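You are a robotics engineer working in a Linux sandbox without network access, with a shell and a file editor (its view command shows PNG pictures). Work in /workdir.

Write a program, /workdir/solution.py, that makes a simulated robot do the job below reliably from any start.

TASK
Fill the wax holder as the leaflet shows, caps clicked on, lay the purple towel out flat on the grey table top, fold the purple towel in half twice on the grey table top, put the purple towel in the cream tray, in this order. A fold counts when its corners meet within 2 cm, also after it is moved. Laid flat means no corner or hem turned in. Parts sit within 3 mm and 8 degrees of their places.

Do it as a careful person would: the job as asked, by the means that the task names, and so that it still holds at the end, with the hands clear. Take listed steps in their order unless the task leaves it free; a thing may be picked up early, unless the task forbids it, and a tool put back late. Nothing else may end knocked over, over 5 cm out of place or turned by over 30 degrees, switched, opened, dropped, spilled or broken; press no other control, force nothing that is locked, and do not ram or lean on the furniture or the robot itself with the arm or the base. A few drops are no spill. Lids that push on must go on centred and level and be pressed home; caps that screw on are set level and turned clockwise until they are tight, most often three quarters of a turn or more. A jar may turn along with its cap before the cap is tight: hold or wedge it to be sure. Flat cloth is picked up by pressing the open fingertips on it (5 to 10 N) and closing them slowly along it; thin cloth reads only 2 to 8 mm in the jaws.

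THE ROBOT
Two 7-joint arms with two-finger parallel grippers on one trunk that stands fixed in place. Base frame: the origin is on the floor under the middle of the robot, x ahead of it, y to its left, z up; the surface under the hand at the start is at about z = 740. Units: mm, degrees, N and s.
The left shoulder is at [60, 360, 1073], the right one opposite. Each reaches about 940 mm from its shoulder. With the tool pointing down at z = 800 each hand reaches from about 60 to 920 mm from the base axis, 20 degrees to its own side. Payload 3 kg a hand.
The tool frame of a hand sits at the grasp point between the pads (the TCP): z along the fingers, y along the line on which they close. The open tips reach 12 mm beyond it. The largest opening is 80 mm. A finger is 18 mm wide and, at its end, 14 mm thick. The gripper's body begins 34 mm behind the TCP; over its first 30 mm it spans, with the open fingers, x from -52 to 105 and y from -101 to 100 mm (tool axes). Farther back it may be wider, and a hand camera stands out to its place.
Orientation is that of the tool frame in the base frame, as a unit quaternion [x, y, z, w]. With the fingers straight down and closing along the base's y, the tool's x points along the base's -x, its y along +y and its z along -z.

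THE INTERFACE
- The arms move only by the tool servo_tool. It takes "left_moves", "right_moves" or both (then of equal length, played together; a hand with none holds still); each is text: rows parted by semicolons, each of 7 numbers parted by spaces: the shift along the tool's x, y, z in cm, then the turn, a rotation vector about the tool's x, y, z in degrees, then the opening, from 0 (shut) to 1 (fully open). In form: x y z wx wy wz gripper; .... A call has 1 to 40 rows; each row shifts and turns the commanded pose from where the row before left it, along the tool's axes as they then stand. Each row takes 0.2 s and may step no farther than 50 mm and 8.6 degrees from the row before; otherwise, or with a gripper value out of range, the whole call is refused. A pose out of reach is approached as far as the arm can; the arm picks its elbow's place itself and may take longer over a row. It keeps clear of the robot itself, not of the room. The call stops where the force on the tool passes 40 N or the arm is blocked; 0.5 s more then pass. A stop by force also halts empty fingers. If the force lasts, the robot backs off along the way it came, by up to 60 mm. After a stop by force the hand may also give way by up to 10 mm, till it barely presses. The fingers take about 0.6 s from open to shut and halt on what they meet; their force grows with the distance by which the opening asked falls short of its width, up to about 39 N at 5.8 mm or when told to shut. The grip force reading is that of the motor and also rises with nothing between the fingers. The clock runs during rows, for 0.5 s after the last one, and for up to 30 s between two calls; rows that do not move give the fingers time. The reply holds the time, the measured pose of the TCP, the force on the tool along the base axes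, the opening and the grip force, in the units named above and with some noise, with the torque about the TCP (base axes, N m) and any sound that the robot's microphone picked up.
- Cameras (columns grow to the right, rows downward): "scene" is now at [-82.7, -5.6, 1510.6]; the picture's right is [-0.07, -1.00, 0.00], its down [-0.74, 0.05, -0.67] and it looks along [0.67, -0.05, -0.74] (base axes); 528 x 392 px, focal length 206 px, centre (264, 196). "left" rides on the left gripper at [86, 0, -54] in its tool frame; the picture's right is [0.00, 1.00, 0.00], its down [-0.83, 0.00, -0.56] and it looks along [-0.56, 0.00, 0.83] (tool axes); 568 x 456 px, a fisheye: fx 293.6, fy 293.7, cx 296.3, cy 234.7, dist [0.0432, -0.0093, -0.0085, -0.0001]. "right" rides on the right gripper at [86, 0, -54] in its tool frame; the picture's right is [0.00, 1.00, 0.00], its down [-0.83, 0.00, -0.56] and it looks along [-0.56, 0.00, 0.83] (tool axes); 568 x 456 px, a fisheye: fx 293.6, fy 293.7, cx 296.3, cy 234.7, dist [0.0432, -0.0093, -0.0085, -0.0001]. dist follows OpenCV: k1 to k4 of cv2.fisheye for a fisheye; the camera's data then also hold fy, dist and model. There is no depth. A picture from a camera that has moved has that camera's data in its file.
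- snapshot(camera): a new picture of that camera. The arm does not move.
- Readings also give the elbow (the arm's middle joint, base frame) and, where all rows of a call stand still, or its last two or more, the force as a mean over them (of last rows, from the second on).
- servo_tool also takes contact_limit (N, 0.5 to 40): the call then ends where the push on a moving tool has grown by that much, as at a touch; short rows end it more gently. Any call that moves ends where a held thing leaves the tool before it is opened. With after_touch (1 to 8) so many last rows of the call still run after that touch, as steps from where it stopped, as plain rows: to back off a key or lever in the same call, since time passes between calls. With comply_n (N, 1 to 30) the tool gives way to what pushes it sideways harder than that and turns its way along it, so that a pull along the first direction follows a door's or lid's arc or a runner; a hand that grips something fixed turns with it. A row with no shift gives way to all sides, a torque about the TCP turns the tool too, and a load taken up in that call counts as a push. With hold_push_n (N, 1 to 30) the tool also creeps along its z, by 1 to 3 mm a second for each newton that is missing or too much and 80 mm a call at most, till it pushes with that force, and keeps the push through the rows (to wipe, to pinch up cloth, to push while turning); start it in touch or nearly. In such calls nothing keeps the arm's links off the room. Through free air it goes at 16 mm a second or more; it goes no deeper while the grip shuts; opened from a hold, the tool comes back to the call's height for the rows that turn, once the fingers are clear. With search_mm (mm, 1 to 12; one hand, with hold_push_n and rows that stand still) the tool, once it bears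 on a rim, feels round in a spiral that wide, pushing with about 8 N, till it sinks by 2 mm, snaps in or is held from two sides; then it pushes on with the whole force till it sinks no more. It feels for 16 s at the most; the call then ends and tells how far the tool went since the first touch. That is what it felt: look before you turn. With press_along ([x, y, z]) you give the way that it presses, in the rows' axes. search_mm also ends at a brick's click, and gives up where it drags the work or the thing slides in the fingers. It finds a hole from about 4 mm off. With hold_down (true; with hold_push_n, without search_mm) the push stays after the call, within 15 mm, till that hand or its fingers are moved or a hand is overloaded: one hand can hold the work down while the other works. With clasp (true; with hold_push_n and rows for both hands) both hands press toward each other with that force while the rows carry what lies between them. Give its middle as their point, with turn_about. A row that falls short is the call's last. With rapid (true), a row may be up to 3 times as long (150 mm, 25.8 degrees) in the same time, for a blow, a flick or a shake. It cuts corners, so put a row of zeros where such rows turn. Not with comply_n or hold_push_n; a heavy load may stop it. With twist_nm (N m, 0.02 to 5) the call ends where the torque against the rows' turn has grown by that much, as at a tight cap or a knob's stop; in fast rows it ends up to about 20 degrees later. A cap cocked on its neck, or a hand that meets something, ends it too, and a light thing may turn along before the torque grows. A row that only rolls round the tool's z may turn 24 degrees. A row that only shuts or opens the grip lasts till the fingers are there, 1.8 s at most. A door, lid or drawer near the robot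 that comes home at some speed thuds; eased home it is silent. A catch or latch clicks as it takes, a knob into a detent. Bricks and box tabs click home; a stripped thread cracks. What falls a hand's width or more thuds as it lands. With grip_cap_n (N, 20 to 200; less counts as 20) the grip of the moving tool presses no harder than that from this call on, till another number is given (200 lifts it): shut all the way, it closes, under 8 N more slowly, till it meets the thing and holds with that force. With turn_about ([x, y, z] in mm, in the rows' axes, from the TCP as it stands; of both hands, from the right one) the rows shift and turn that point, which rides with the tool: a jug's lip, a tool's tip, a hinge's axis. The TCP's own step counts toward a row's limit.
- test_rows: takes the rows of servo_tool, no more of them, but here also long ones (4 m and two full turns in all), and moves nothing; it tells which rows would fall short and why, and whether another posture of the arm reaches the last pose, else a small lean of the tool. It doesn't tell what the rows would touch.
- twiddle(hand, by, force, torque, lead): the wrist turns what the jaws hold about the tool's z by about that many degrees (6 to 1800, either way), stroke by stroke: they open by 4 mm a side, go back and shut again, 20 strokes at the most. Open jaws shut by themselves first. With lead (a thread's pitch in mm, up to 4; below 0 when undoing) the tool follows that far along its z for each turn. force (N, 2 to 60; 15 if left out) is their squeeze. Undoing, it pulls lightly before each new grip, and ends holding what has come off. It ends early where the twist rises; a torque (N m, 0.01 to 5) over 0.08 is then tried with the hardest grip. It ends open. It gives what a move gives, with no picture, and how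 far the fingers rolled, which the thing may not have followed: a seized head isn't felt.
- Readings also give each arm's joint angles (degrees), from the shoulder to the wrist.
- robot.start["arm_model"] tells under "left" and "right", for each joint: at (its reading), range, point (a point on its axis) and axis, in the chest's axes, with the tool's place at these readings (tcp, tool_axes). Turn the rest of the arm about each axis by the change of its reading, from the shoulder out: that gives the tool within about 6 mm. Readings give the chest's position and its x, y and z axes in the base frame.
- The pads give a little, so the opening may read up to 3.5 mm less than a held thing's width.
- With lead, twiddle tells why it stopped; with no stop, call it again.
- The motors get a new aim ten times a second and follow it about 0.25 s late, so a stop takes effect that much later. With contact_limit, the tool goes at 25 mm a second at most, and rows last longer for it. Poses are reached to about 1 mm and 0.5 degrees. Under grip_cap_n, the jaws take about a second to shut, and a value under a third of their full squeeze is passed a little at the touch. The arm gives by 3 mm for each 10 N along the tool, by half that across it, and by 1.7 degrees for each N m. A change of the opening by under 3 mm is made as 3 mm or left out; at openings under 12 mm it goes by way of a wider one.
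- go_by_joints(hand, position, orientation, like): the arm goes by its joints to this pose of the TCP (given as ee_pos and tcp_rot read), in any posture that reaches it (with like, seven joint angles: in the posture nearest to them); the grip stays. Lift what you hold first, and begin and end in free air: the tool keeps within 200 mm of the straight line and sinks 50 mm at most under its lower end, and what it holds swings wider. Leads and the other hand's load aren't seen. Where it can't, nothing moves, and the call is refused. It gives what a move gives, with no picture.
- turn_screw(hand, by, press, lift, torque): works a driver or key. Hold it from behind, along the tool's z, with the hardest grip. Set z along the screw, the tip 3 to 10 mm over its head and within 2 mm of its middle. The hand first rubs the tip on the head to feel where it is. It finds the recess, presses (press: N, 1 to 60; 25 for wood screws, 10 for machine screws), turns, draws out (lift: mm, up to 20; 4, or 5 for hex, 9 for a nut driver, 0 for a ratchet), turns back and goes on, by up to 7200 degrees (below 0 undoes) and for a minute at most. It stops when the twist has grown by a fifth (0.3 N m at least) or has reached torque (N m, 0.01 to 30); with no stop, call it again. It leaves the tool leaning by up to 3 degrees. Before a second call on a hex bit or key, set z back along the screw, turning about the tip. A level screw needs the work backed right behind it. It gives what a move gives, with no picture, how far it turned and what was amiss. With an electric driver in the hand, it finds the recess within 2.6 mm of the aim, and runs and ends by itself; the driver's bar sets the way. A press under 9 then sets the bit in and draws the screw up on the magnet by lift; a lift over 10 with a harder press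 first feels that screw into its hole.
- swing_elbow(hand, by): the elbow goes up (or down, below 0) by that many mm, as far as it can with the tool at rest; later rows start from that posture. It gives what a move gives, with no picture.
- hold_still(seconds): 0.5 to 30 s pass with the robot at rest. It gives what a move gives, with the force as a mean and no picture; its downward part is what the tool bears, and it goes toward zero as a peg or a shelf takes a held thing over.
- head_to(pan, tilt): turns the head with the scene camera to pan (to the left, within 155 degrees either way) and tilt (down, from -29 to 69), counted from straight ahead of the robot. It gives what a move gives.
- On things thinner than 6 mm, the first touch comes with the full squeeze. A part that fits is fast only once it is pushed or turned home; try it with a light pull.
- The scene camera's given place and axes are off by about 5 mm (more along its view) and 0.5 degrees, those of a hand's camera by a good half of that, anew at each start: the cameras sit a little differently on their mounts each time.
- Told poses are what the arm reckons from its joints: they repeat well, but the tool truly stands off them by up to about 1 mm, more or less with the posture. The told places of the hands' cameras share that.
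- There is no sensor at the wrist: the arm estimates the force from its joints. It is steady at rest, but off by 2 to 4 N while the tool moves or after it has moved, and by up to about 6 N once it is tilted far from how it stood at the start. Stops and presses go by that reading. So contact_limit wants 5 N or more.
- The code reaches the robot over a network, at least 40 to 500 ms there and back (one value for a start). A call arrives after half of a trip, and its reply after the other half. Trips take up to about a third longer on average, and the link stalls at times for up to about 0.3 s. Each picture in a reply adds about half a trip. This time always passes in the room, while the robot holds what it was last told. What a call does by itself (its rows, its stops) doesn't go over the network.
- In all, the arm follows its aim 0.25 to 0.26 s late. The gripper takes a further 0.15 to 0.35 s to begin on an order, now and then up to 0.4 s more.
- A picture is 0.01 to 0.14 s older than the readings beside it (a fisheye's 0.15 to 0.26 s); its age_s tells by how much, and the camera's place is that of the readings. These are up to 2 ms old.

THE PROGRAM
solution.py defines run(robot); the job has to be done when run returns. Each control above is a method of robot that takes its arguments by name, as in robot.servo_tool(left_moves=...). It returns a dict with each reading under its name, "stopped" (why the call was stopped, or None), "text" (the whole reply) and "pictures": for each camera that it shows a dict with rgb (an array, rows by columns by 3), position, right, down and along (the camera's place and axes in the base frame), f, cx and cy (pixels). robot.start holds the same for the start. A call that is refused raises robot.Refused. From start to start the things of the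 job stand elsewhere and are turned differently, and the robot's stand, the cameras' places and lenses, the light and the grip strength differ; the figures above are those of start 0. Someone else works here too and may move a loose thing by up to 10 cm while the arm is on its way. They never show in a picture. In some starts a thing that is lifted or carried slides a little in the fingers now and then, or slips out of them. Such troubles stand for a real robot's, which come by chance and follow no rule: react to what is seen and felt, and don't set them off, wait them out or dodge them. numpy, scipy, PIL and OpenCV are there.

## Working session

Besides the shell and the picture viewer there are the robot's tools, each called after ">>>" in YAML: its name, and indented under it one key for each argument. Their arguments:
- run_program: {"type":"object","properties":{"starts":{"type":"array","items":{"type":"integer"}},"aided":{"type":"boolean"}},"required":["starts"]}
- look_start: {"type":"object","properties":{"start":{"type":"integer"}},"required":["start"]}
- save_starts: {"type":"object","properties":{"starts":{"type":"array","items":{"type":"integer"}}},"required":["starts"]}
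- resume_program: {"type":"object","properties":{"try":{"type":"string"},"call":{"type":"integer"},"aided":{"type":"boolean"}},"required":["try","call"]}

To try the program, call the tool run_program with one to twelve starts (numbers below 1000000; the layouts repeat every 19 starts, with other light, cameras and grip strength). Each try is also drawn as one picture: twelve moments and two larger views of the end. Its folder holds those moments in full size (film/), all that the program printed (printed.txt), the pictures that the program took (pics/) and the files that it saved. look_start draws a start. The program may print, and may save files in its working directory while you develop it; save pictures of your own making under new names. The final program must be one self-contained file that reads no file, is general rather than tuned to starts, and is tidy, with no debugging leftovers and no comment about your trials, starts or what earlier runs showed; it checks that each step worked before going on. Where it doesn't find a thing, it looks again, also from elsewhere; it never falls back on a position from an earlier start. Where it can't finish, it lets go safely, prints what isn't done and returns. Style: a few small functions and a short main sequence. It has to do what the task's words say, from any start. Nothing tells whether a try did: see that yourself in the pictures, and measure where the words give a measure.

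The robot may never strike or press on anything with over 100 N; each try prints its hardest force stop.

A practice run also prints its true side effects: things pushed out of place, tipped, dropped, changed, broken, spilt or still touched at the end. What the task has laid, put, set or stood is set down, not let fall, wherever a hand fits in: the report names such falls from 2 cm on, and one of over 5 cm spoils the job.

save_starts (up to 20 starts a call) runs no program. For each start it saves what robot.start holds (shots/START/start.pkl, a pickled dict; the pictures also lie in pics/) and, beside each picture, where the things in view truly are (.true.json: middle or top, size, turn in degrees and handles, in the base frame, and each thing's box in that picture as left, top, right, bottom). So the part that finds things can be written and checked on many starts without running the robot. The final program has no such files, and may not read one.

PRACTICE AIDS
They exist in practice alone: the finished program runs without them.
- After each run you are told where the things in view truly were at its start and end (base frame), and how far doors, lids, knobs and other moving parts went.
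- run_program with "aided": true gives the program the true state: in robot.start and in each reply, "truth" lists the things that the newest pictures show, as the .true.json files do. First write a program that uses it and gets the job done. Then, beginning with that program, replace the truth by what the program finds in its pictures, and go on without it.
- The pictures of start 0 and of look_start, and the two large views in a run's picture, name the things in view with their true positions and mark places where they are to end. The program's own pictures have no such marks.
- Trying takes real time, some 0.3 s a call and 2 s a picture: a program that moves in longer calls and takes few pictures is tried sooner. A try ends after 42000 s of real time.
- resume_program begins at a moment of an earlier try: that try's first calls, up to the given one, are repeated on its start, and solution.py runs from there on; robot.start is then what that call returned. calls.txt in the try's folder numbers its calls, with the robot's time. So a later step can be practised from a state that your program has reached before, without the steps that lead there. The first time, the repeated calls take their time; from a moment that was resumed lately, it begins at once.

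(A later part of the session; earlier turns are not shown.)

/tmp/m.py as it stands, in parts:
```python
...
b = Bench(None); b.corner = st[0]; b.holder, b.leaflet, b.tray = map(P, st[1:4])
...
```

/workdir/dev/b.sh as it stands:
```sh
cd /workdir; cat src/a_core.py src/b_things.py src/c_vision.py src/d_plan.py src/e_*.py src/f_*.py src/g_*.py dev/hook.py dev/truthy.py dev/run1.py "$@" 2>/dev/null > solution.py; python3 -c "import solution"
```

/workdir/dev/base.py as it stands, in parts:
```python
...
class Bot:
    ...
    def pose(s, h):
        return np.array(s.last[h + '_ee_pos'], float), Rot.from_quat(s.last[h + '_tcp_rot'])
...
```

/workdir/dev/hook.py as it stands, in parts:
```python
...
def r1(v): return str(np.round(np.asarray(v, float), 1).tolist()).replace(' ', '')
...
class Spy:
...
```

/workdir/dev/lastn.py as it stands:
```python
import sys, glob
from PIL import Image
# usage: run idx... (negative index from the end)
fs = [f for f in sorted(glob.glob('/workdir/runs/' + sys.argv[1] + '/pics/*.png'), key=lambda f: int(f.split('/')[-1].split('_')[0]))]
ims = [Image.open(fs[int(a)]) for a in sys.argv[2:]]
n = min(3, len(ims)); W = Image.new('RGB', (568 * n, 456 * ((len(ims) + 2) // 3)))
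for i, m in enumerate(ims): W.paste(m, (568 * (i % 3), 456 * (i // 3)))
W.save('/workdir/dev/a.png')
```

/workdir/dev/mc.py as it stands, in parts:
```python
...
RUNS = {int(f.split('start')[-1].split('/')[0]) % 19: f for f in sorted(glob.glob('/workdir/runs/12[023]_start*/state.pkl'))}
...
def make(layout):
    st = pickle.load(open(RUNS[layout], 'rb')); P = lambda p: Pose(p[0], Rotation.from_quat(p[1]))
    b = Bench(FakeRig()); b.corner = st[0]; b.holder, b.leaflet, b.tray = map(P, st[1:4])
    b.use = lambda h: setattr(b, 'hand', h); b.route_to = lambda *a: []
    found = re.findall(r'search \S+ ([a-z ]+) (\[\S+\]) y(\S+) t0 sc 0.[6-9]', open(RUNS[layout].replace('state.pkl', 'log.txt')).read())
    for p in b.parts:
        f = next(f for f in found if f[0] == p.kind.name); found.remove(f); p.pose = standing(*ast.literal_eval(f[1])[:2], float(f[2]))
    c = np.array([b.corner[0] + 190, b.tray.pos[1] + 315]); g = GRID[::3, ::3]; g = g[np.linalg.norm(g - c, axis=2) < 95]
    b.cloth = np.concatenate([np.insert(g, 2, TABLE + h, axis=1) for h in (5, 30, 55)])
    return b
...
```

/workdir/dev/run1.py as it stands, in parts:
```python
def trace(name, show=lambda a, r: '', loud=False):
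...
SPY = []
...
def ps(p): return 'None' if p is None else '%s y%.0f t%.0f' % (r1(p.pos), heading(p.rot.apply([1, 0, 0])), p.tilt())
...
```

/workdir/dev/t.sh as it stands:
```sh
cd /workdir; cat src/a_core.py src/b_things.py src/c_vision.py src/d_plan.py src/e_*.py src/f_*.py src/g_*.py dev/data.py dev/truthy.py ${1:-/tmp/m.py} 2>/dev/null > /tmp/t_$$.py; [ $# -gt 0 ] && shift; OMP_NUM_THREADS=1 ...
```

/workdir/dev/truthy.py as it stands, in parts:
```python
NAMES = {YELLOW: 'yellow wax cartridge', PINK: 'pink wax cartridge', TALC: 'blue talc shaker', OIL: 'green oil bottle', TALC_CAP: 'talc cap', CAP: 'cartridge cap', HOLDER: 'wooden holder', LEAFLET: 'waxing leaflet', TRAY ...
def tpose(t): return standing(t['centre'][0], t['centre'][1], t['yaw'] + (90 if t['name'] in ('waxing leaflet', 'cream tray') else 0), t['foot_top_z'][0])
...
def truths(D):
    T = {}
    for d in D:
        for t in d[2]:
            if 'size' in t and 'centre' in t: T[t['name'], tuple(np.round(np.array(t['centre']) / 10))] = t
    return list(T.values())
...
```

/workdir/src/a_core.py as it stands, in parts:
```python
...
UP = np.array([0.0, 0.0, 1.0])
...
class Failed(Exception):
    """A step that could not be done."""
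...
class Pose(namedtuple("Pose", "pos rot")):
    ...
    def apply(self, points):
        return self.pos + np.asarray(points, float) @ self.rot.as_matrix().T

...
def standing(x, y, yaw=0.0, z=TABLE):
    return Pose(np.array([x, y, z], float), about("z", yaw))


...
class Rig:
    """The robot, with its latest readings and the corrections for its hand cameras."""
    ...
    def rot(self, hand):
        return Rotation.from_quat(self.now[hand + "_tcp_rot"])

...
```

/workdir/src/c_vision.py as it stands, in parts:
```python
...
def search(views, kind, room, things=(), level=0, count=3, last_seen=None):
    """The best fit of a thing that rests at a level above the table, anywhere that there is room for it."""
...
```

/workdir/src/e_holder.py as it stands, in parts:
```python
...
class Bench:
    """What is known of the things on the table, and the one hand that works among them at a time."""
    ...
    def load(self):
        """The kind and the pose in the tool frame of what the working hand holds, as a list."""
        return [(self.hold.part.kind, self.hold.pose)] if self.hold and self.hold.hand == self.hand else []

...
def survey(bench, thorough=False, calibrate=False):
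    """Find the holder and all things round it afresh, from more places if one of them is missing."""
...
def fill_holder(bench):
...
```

View /workdir/dev/a.png

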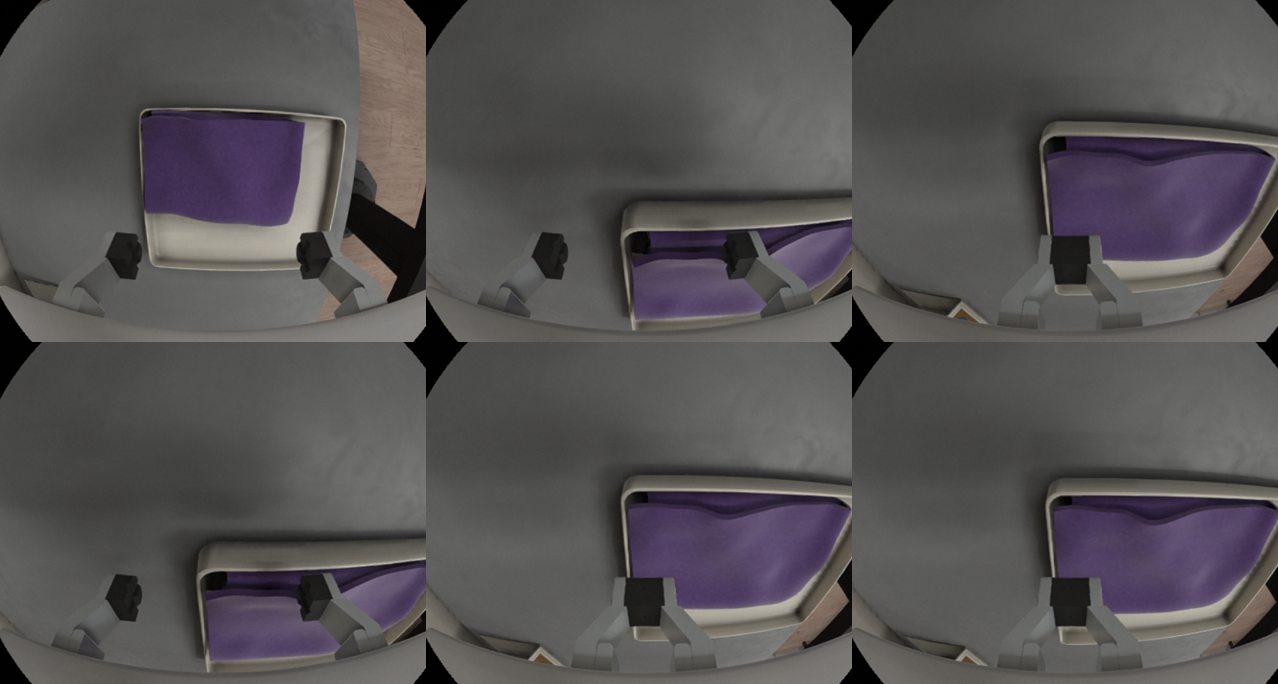

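```bash
cd /workdir && python3 - <<'E'
s=open('dev/mc.py').read()
a=s.index("    found = re.findall"); b=s.index("    c = np.array([b.corner")
s=s[:a]+'''    T = truths([pickle.load(open(RUNS[layout].replace('state', 'd%03d' % k), 'rb')) for k in (1, 2, 3, 4)])
    for p in b.parts:
        t = [t for t in T if t['name'] == NAMES[p.kind]][0]; T.remove(t); p.pose = standing(*t['centre'][:2], t['yaw'])
    b.holder = tpose([t for t in T if 'holder' in t['name']][0])
'''+s[b:]
open('dev/mc.py','w').write(s)
E
(nice sh dev/t.sh dev/mc.py 0 300 > /tmp/mc.txt 2>&1 &) ; sleep 420; cat /tmp/mc.txt
```

```text
60 False s59 L3 talc cap4 rest1 [930.0, 386.0]  noshove
79 False s79 L8 cartridge cap6 rest3 [941.0, 243.0]  noshove
247 False s247 L12 cartridge cap5 rest1 [912.0, 245.0]  noshove
267 False s264 L9 talc shaker2 rest0 [895.0, 507.0] SSSSSSSSSS
done 300
```

```bash
cd /workdir && ls -d runs/1[0-3]?_start* | wc -l; grep -l "part slipped out" runs/1[0-3]?_start*/printed.txt | wc -l; cat runs/1[0-3]?_start*/printed.txt | grep -c "part slipped out"; grep "not done" runs/1[0-3]?_start*/printed.txt | cut -c6-90; python3 - <<'E'
import glob,re,ast,numpy as np
out=[]
for f in sorted(glob.glob('/workdir/runs/1[0-3]?_start*/log.txt')):
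    L=open(f).read().split('\n')
    for i,l in enumerate(L):
        if 'RAISED' in l and 'part slipped out' in l and 'put_down' in l:
            c=[x for x in L[:i] if 'servo_tool' in x]
            P=lambda x: np.array(ast.literal_eval(re.search(r'n\d+ (\S+)',x).group(1))); T=lambda x: float(re.search(r' t([\d.]+) ',x).group(1))
            k=[x for x in L[:i] if 'choose_grip' in x][-1].split()[3:5]
            out.append('%s dz%.0f dxy%.0f t%.1f'%(k[0][:4]+k[1][:3],(P(c[-1])-P(c[-2]))[2],np.linalg.norm((P(c[-1])-P(c[-2]))[:2]),T(c[-1])-T(c[-2])))
print('; '.join(sorted(out)))
E
```

```text
148
44
75
101_start311/printed.txt:the cartridge cap can't be reached; not done: fill the wax h
102_start329/printed.txt:the holder can't be found; not done: fill the wax holder; la
102_start338/printed.txt:the talc cap is not in its place; not done: fill the wax hol
110_start350/printed.txt:the towel does not lie flat; not done: lay out and fold the 
110_start352/printed.txt:the holder can't be found; not done: fill the wax holder; la
110_start355/printed.txt:the tray can't be found; not done: lay out and fold the towe
112_start363/printed.txt:the cartridge cap is not in its place; not done: fill the wa
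114_start392/printed.txt:the pink cartridge can't be found; not done: fill the wax ho
114_start395/printed.txt:the oil bottle can't be found; not done: fill the wax holder
114_start397/printed.txt:the yellow cartridge can't be found; not done: fill the wax 
115_start405/printed.txt:the towel is not folded and in the tray; not done: lay out a
115_start406/printed.txt:the towel is not folded and in the tray; not done: lay out a
115_start408/printed.txt:the towel does not lie flat; not done: lay out and fold the 
115_start409/printed.txt:the towel is not folded and in the tray; not done: lay out a
122_start439/printed.txt:the cartridge cap can't be reached; not done: fill the wax h
122_start443/printed.txt:there is no place for the talc shaker; not done: fill the wa
122_start444/printed.txt:the cartridge cap can't be reached; not done: fill the wax h
125_start464/printed.txt:the cartridge cap can't be reached; not done: fill the wax h
133_start470/printed.txt:the pink cartridge is not in its place; not done: fill the w
133_start474/printed.txt:the cartridge cap can't be found; not done: fill the wax hol
cartcap dz-161 dxy2 t4.3; cartcap dz-60 dxy1 t4.3; cartcap dz109 dxy1 t3.7; cartcap dz114 dxy1 t2.7; cartcap dz121 dxy1 t2.8; cartcap dz147 dxy0 t3.2; cartcap dz170 dxy1 t3.1; cartcap dz170 dxy210 t7.4; cartcap dz170 dxy275 t5.0; cartcap dz172 dxy138 t5.0; cartcap dz173 dxy212 t5.3; cartcap dz183 dxy230 t5.6; cartcap dz184 dxy176 t5.7; cartcap dz188 dxy114 t6.5; cartcap dz188 dxy59 t4.4; cartcap dz189 dxy0 t3.8; oilbot dz104 dxy0 t3.6; oilbot dz111 dxy0 t3.8; oilbot dz167 dxy115 t5.5; oilbot dz167 dxy267 t7.3; oilbot dz175 dxy68 t4.3; oilbot dz179 dxy48 t4.7; oilbot dz95 dxy0 t3.0; pinkcar dz0 dxy0 t2.1; pinkcar dz112 dxy1 t3.5; pinkcar dz163 dxy1 t3.8; pinkcar dz169 dxy116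 t4.6; pinkcar dz169 dxy24 t3.8; pinkcar dz172 dxy11 t4.7; pinkcar dz172 dxy72 t5.2; pinkcar dz184 dxy131 t4.6; pinkcar dz97 dxy0 t2.8; talccap dz-90 dxy1 t3.8; talccap dz173 dxy91 t5.2; talccap dz190 dxy24 t7.3; talccap dz210 dxy13 t5.6; talcsha dz116 dxy0 t4.4; talcsha dz119 dxy1 t4.4; talcsha dz168 dxy436 t7.9; talcsha dz181 dxy29 t6.0; talcsha dz182 dxy12 t4.1; talcsha dz182 dxy51 t5.4; talcsha dz235 dxy19 t6.0; yellcar dz101 dxy1 t2.6; yellcar dz104 dxy0 t3.3; yellcar dz108 dxy1 t3.2; yellcar dz112 dxy1 t3.1; yellcar dz113 dxy1 t3.2; yellcar dz115 dxy1 t2.7; yellcar dz117 dxy1 t3.5; yellcar dz121 dxy1 t4.1; yellcar dz169 dxy36 t5.8; yellcar dz170 dxy172 t6.4; yellcar dz177 dxy17 t4.0; yellcar dz261 dxy388 t7.6
```

```bash
cd /workdir && for r in 120 122 123 125 133; do echo $r $(cat runs/${r}_start*/printed.txt | grep -o "looking again: the \(fold\|towel\).*" | sort | uniq -c | sed 's/looking again: the//' | tr -s ' \n' ' '); done; cat dev/x23.py; python3 - <<'E'
import glob,json,numpy as np
for r in ('133_start471','133_start472'):
    fs = sorted(glob.glob('/workdir/runs/%s/pics/*.json'%r), key=lambda f: int(f.split('/')[-1].split('_')[0]))
    for i,f in list(enumerate(fs))[55:]:
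        j=json.load(open(f))
        if 'left' in f: print(i, int(j['position'][2]), end='; ')
    print('\n')
E
```

```text
120
122
123 4 fold's corners don't meet 1 towel's corner can't be taken
125 1 fold's corners don't meet 1 folded towel did not turn 1 folded towel's corners don't meet 3 towel's corner can't be taken
133 2 fold's corners don't meet 5 towel's corner can't be taken
trace('find_open_end', lambda a, r: ps(a[1].pose), True); trace('shove', loud=True)
_pu = pick_up
def pick_up(bench, part):
    print(' pick', part.kind.name, ps(part.pose), 'call', SPY[0].n); _pu(bench, part)
_survey = survey
def survey(bench, thorough=False, calibrate=False):
    import glob
    if calibrate:
        for f in sorted(glob.glob('../102_start338/d0[0-2]*.pkl')): d = pickle.load(open(f, 'rb')); bench.rig.mount[d[0]][:] = d[6]
        for p in bench.parts[:4]: p.placed = True
        bench.holder = standing(488, 533, 6)
    _survey(bench, thorough)
def calibrate_right(bench): pass
55 893; 57 1068; 59 894; 61 1069; 63 928; 65 913; 67 1068; 69 1069; 71 929; 73 879; 75 1068; 77 1067; 79 893; 81 1069; 83 1068; 86 893; 87 1066; 89 1068; 91 893; 93 1068; 95 929; 97 1070; 99 892; 101 1068; 103 893; 105 1070; 107 928; 109 914; 111 1068; 113 1067; 115 929; 117 878; 119 1067; 

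55 1128; 56 1133; 57 1140; 58 895; 59 849; 60 809; 61 978; 62 942; 63 963; 64 849; 65 809; 66 978; 67 940; 68 962; 69 1068; 71 893; 73 1069; 75 1069; 77 893; 79 1069; 81 928; 83 915; 85 1067; 87 1067; 89 929; 91 879; 93 1067; 95 1068; 97 894; 99 1068; 101 930; 103 1067; 105 893; 107 1066; 109 894; 110 1066; 113 895; 114 1067; 116 894; 118 1067; 120 1067; 122 894; 124 1069; 126 929; 128 915; 130 1068; 132 1068; 134 928; 136 878; 138 1068; 
```

```bash
cd /workdir && python3 dev/lastn.py 133_start471 71 73 74 72 75 76; cp dev/a.png dev/b.png;  python3 dev/lastn.py 133_start472 89 91 92 90 93 94; python3 - <<'E'
from PIL import Image
a=Image.open('/workdir/dev/a.png'); b=Image.open('/workdir/dev/b.png'); W=Image.new('RGB',(1704,1824)); W.paste(b,(0,0)); W.paste(a,(0,912)); W.resize((1136,1216)).save('/workdir/dev/a.png')
E
grep -B3 "^   # F[12]" runs/123_start*/log.txt | grep -A2 "is_folded False" | grep "# F\|is_folded" | cut -c15-260
```

```text
439/log.txt-   #  is_folded False [194,151,190,153] 0.238
439/log.txt:   # F2 w[6.7, 7.1] pre far[-14,13] near[14,-8] | L261 seen[-1,19] mid[-12,16] end[-37,-11] moved[1,5] | ib,it,ot [[-13,16],[3,4],[-9,11]] max 21
443/log.txt-   #  is_folded False [299,190,305,191] 0.474
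443/log.txt:   # F1 w[4.8, 4.4] | l L378 seen[2,1] end[-39,-44] moved[4,-2] err[-40,-21] | r L375 seen[4,1] end[-41,20] moved[4,-3] err[-49,-7]
443/log.txt-   #  is_folded False [298,193,302,205] 0.494
443/log.txt:   # F1 w[4.1, 5.2] | l L380 seen[2,-1] end[-37,-44] moved[-1,-1] err[2,-19] | r L382 seen[3,0] end[-35,17] moved[-8,0] err[3,-9]
```

View /workdir/dev/a.png

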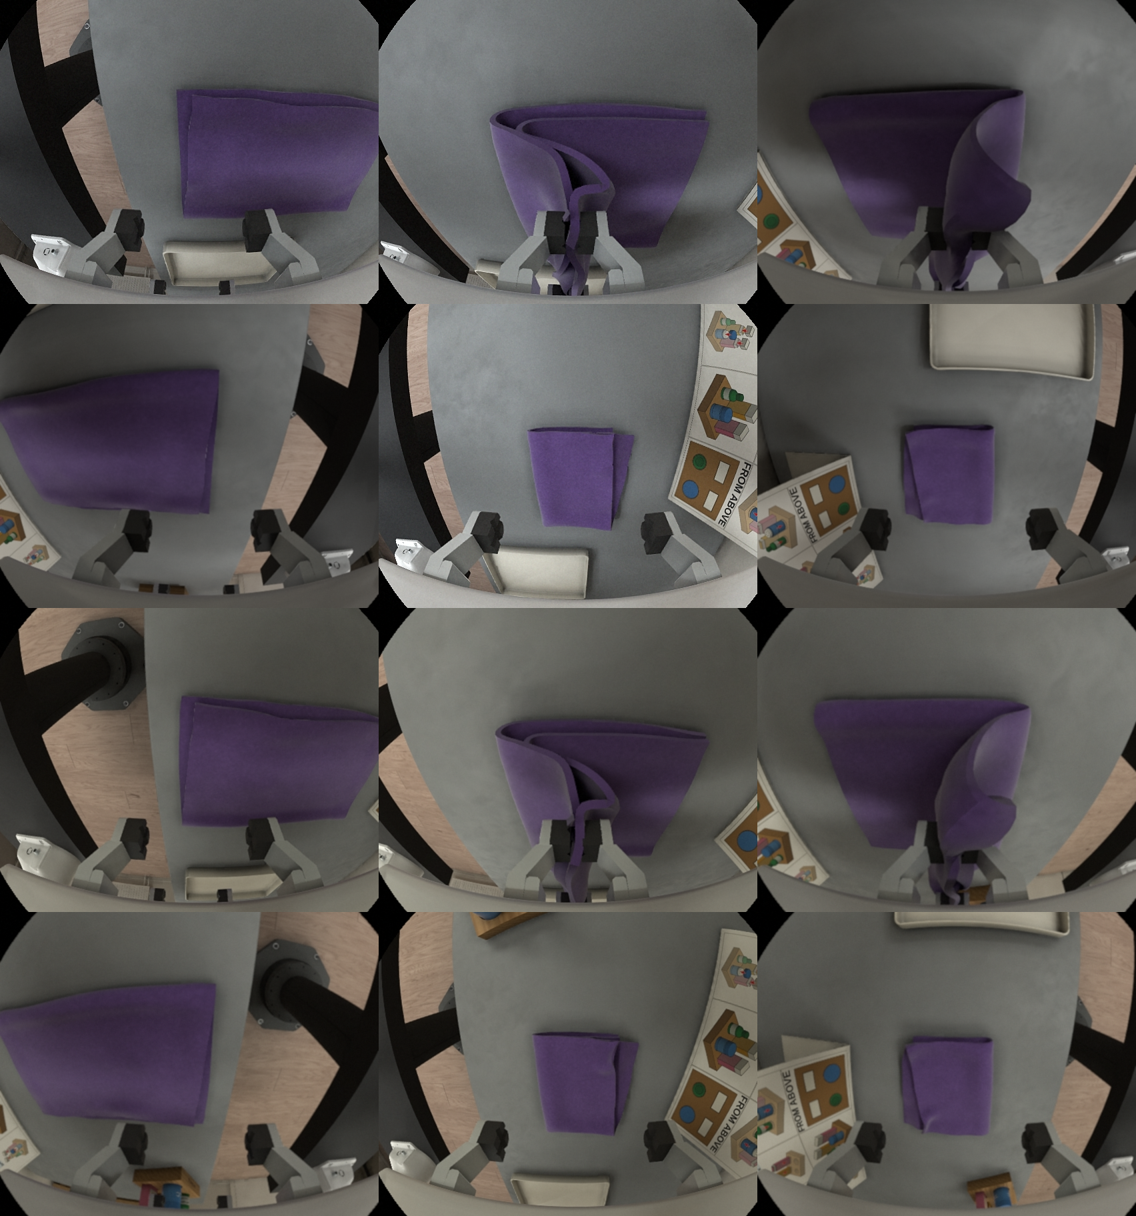

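```bash
cd /workdir && cat > dev/x37.py <<'E'
trace('shove', loud=True)
_pu = pick_up
def pick_up(bench, part):
    print(' pick', part.kind.name, ps(part.pose), r1(part.pose.rot.apply(UP)), 'call', SPY[0].n); _pu(bench, part)
def run(robot):
    SPY.append(Spy(robot)); bench = Bench(Rig(SPY[0])); bench.parts[0].placed = True
    survey(bench, calibrate=True)
    _pd = put_down
    def stop(b):
        _pd(b)
        if b.parts[1].placed: raise Failed('placed')
    globals()['put_down'] = stop
    try: fill_holder(bench)
    except Failed as e: print(e)
E
sh dev/b.sh dev/x37.py
```

```text
(no output)
```

>>> resume_program:
  try: "133_start470"
  call: 77
  aided: true

```text
start 470: the program crashed; ended at 145 s after 0 calls; force stops 0; side effects: none; picture: runs/135_start470/film.png
truly, at the start (base frame, mm): wooden holder middle [586.0, 277.0, 757.0], turned 114.0 degrees; yellow wax cartridge middle [762.0, 263.0, 800.0], turned -47.0 degrees; pink wax cartridge middle [824.0, 201.0, 800.0], turned -55.0 degrees; green oil bottle middle [738.0, 435.0, 788.0], turned -162.0 degrees; blue talc shaker middle [825.0, 86.0, 780.0], turned 164.0 degrees; cartridge cap middle [727.0, 370.0, 753.0], turned -108.0 degrees; cartridge cap middle [829.0, 363.0, 753.0], turned 154.0 degrees; talc cap middle [831.0, 450.0, 748.0], turned -161.0 degrees; purple towel middle [686.0, -42.0, 771.0], its own corners [[611.0, -94.0, 743.0], [719.0, -42.0, 744.0], [796.0, 65.0, 756.0], [555.0, -4.0, 745.0]], 26% lying open; grey table top top [810.0, 0.0, 740.0], turned -90.0 degrees; cream tray inside top [615.0, -335.0, 744.0], turned -90.0 degrees; cream tray middle [615.0, -335.0, 754.0], turned -90.0 degrees
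truly, at the end (base frame, mm): wooden holder middle [586.0, 277.0, 757.0], turned 114.0 degrees; yellow wax cartridge middle [573.0, 231.0, 806.0], turned -66.0 degrees; pink wax cartridge middle [885.0, 150.0, 762.0], turned 132.0 degrees; green oil bottle middle [738.0, 435.0, 788.0], turned -162.0 degrees; blue talc shaker middle [825.0, 86.0, 780.0], turned 164.0 degrees; cartridge cap middle [727.0, 370.0, 753.0], turned -108.0 degrees; cartridge cap middle [829.0, 363.0, 753.0], turned 154.0 degrees; talc cap middle [831.0, 450.0, 748.0], turned -161.0 degrees; purple towel middle [686.0, -42.0, 771.0], its own corners [[611.0, -94.0, 743.0], [719.0, -42.0, 744.0], [796.0, 65.0, 756.0], [555.0, -4.0, 745.0]], 26% lying open; grey table top top [810.0, 0.0, 740.0], turned -90.0 degrees; cream tray inside top [615.0, -335.0, 744.0], turned -90.0 degrees; cream tray middle [615.0, -335.0, 754.0], turned -90.0 degrees
Traceback (most recent call last):
  File "solution.py", line 2151, in run
    survey(bench, calibrate=True)
    ~~~~~~^^^^^^^^^^^^^^^^^^^^^^^
  File "solution.py", line 950, in survey
    views = bench.views_from(stations) + (holder_views(bench, 980) if thorough else [])
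            ~~~~~~~~~~~~~~~~^^^^^^^^^^
  File "solution.py", line 898, in views_from
    return [self.look_from(Pose(at(place, height), facing(yaw, tilt))) for *place, yaw, tilt in stations]
            ~~~~~~~~~~~~~~^^^^^^^^^^^^^^^^^^^^^^^^^^^^^^^^^^^^^^^^^^^^
  File "solution.py", line 894, in look_from
    self.move(self.route_to(tool, None if self.load() else 80)[:None if self.space().cost(tool, 80) < 25 else -1])
              ~~~~~~~~~~~~~^^^^^^^^^^^^^^^^^^^^^^^^^^^^^^^^^^^
  File "solution.py", line 846, in route_to
    ways = self.space().route(self.tool(), end, *[pose.apply(kind.skin) for kind, pose in self.load()])
           ~~~~~~~~~~^^
  File "solution.py", line 833, in space
    points = [pose.apply(kind.skin) for kind, pose in self.things(without)]
                                                      ~~~~~~~~~~~^^^^^^^^^
  File "solution.py", line 824, in things
    pose = self.holder * part.seat if part.placed else part.pose
           ~~~~~~~~~~~~^~~~~~~~~~~
TypeError: 'NoneType' object cannot be interpreted as an integer
```

```bash
cd /workdir && cat dev/x37.py && cat dev/b.sh && cat dev/t.sh && diff <(cat src/*.py) bak/solution_133.py; wc -l src/*.py
```

```text
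trace('shove', loud=True)
_pu = pick_up
def pick_up(bench, part):
    print(' pick', part.kind.name, ps(part.pose), r1(part.pose.rot.apply(UP)), 'call', SPY[0].n); _pu(bench, part)
def run(robot):
    SPY.append(Spy(robot)); bench = Bench(Rig(SPY[0])); bench.parts[0].placed = True
    survey(bench, calibrate=True)
    _pd = put_down
    def stop(b):
        _pd(b)
        if b.parts[1].placed: raise Failed('placed')
    globals()['put_down'] = stop
    try: fill_holder(bench)
    except Failed as e: print(e)
cd /workdir; cat src/a_core.py src/b_things.py src/c_vision.py src/d_plan.py src/e_*.py src/f_*.py src/g_*.py dev/hook.py dev/truthy.py dev/run1.py "$@" 2>/dev/null > solution.py; python3 -c "import solution"
cd /workdir; cat src/a_core.py src/b_things.py src/c_vision.py src/d_plan.py src/e_*.py src/f_*.py src/g_*.py dev/data.py dev/truthy.py ${1:-/tmp/m.py} 2>/dev/null > /tmp/t_$$.py; [ $# -gt 0 ] && shift; OMP_NUM_THREADS=1 OPENBLAS_NUM_THREADS=1 python3 /tmp/t_$$.py "$@"
748,750c748,751
<         turns = [(rank, rest.rot * about("z", spin) * held.rot.inv()) for rank, rest in enumerate(kind.rests)
<                  for spin in kind.spins if (rank > 0) == (held.tilt() < 90)]
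<         rank, level = min(turns, key=lambda turn: 3 * abs(turn[1].apply([0, 1, 0])[2]) + turn[1].apply(UP)[2])
---
>         laid = held.tilt() < 90
>         rest = kind.rests[int(laid)]
>         turns = [rest.rot * about("z", spin) * held.rot.inv() for spin in kind.spins]
>         level = min(turns, key=lambda rot: 3 * abs(rot.apply([0, 1, 0])[2]) + rot.apply(UP)[2])
763c764
<             regrip = 150 * rank + min(200, self.cost(from_top, width + 20)) if rank else 0
---
>             regrip = 150 + min(200, self.cost(from_top, width + 20)) if laid else 0
   259 src/a_core.py
   123 src/b_things.py
   271 src/c_vision.py
   134 src/d_plan.py
   508 src/e_holder.py
    91 src/f_sight.py
   344 src/f_towel.py
   299 src/f_wfold.py
    30 src/g_main.py
  2059 total
```

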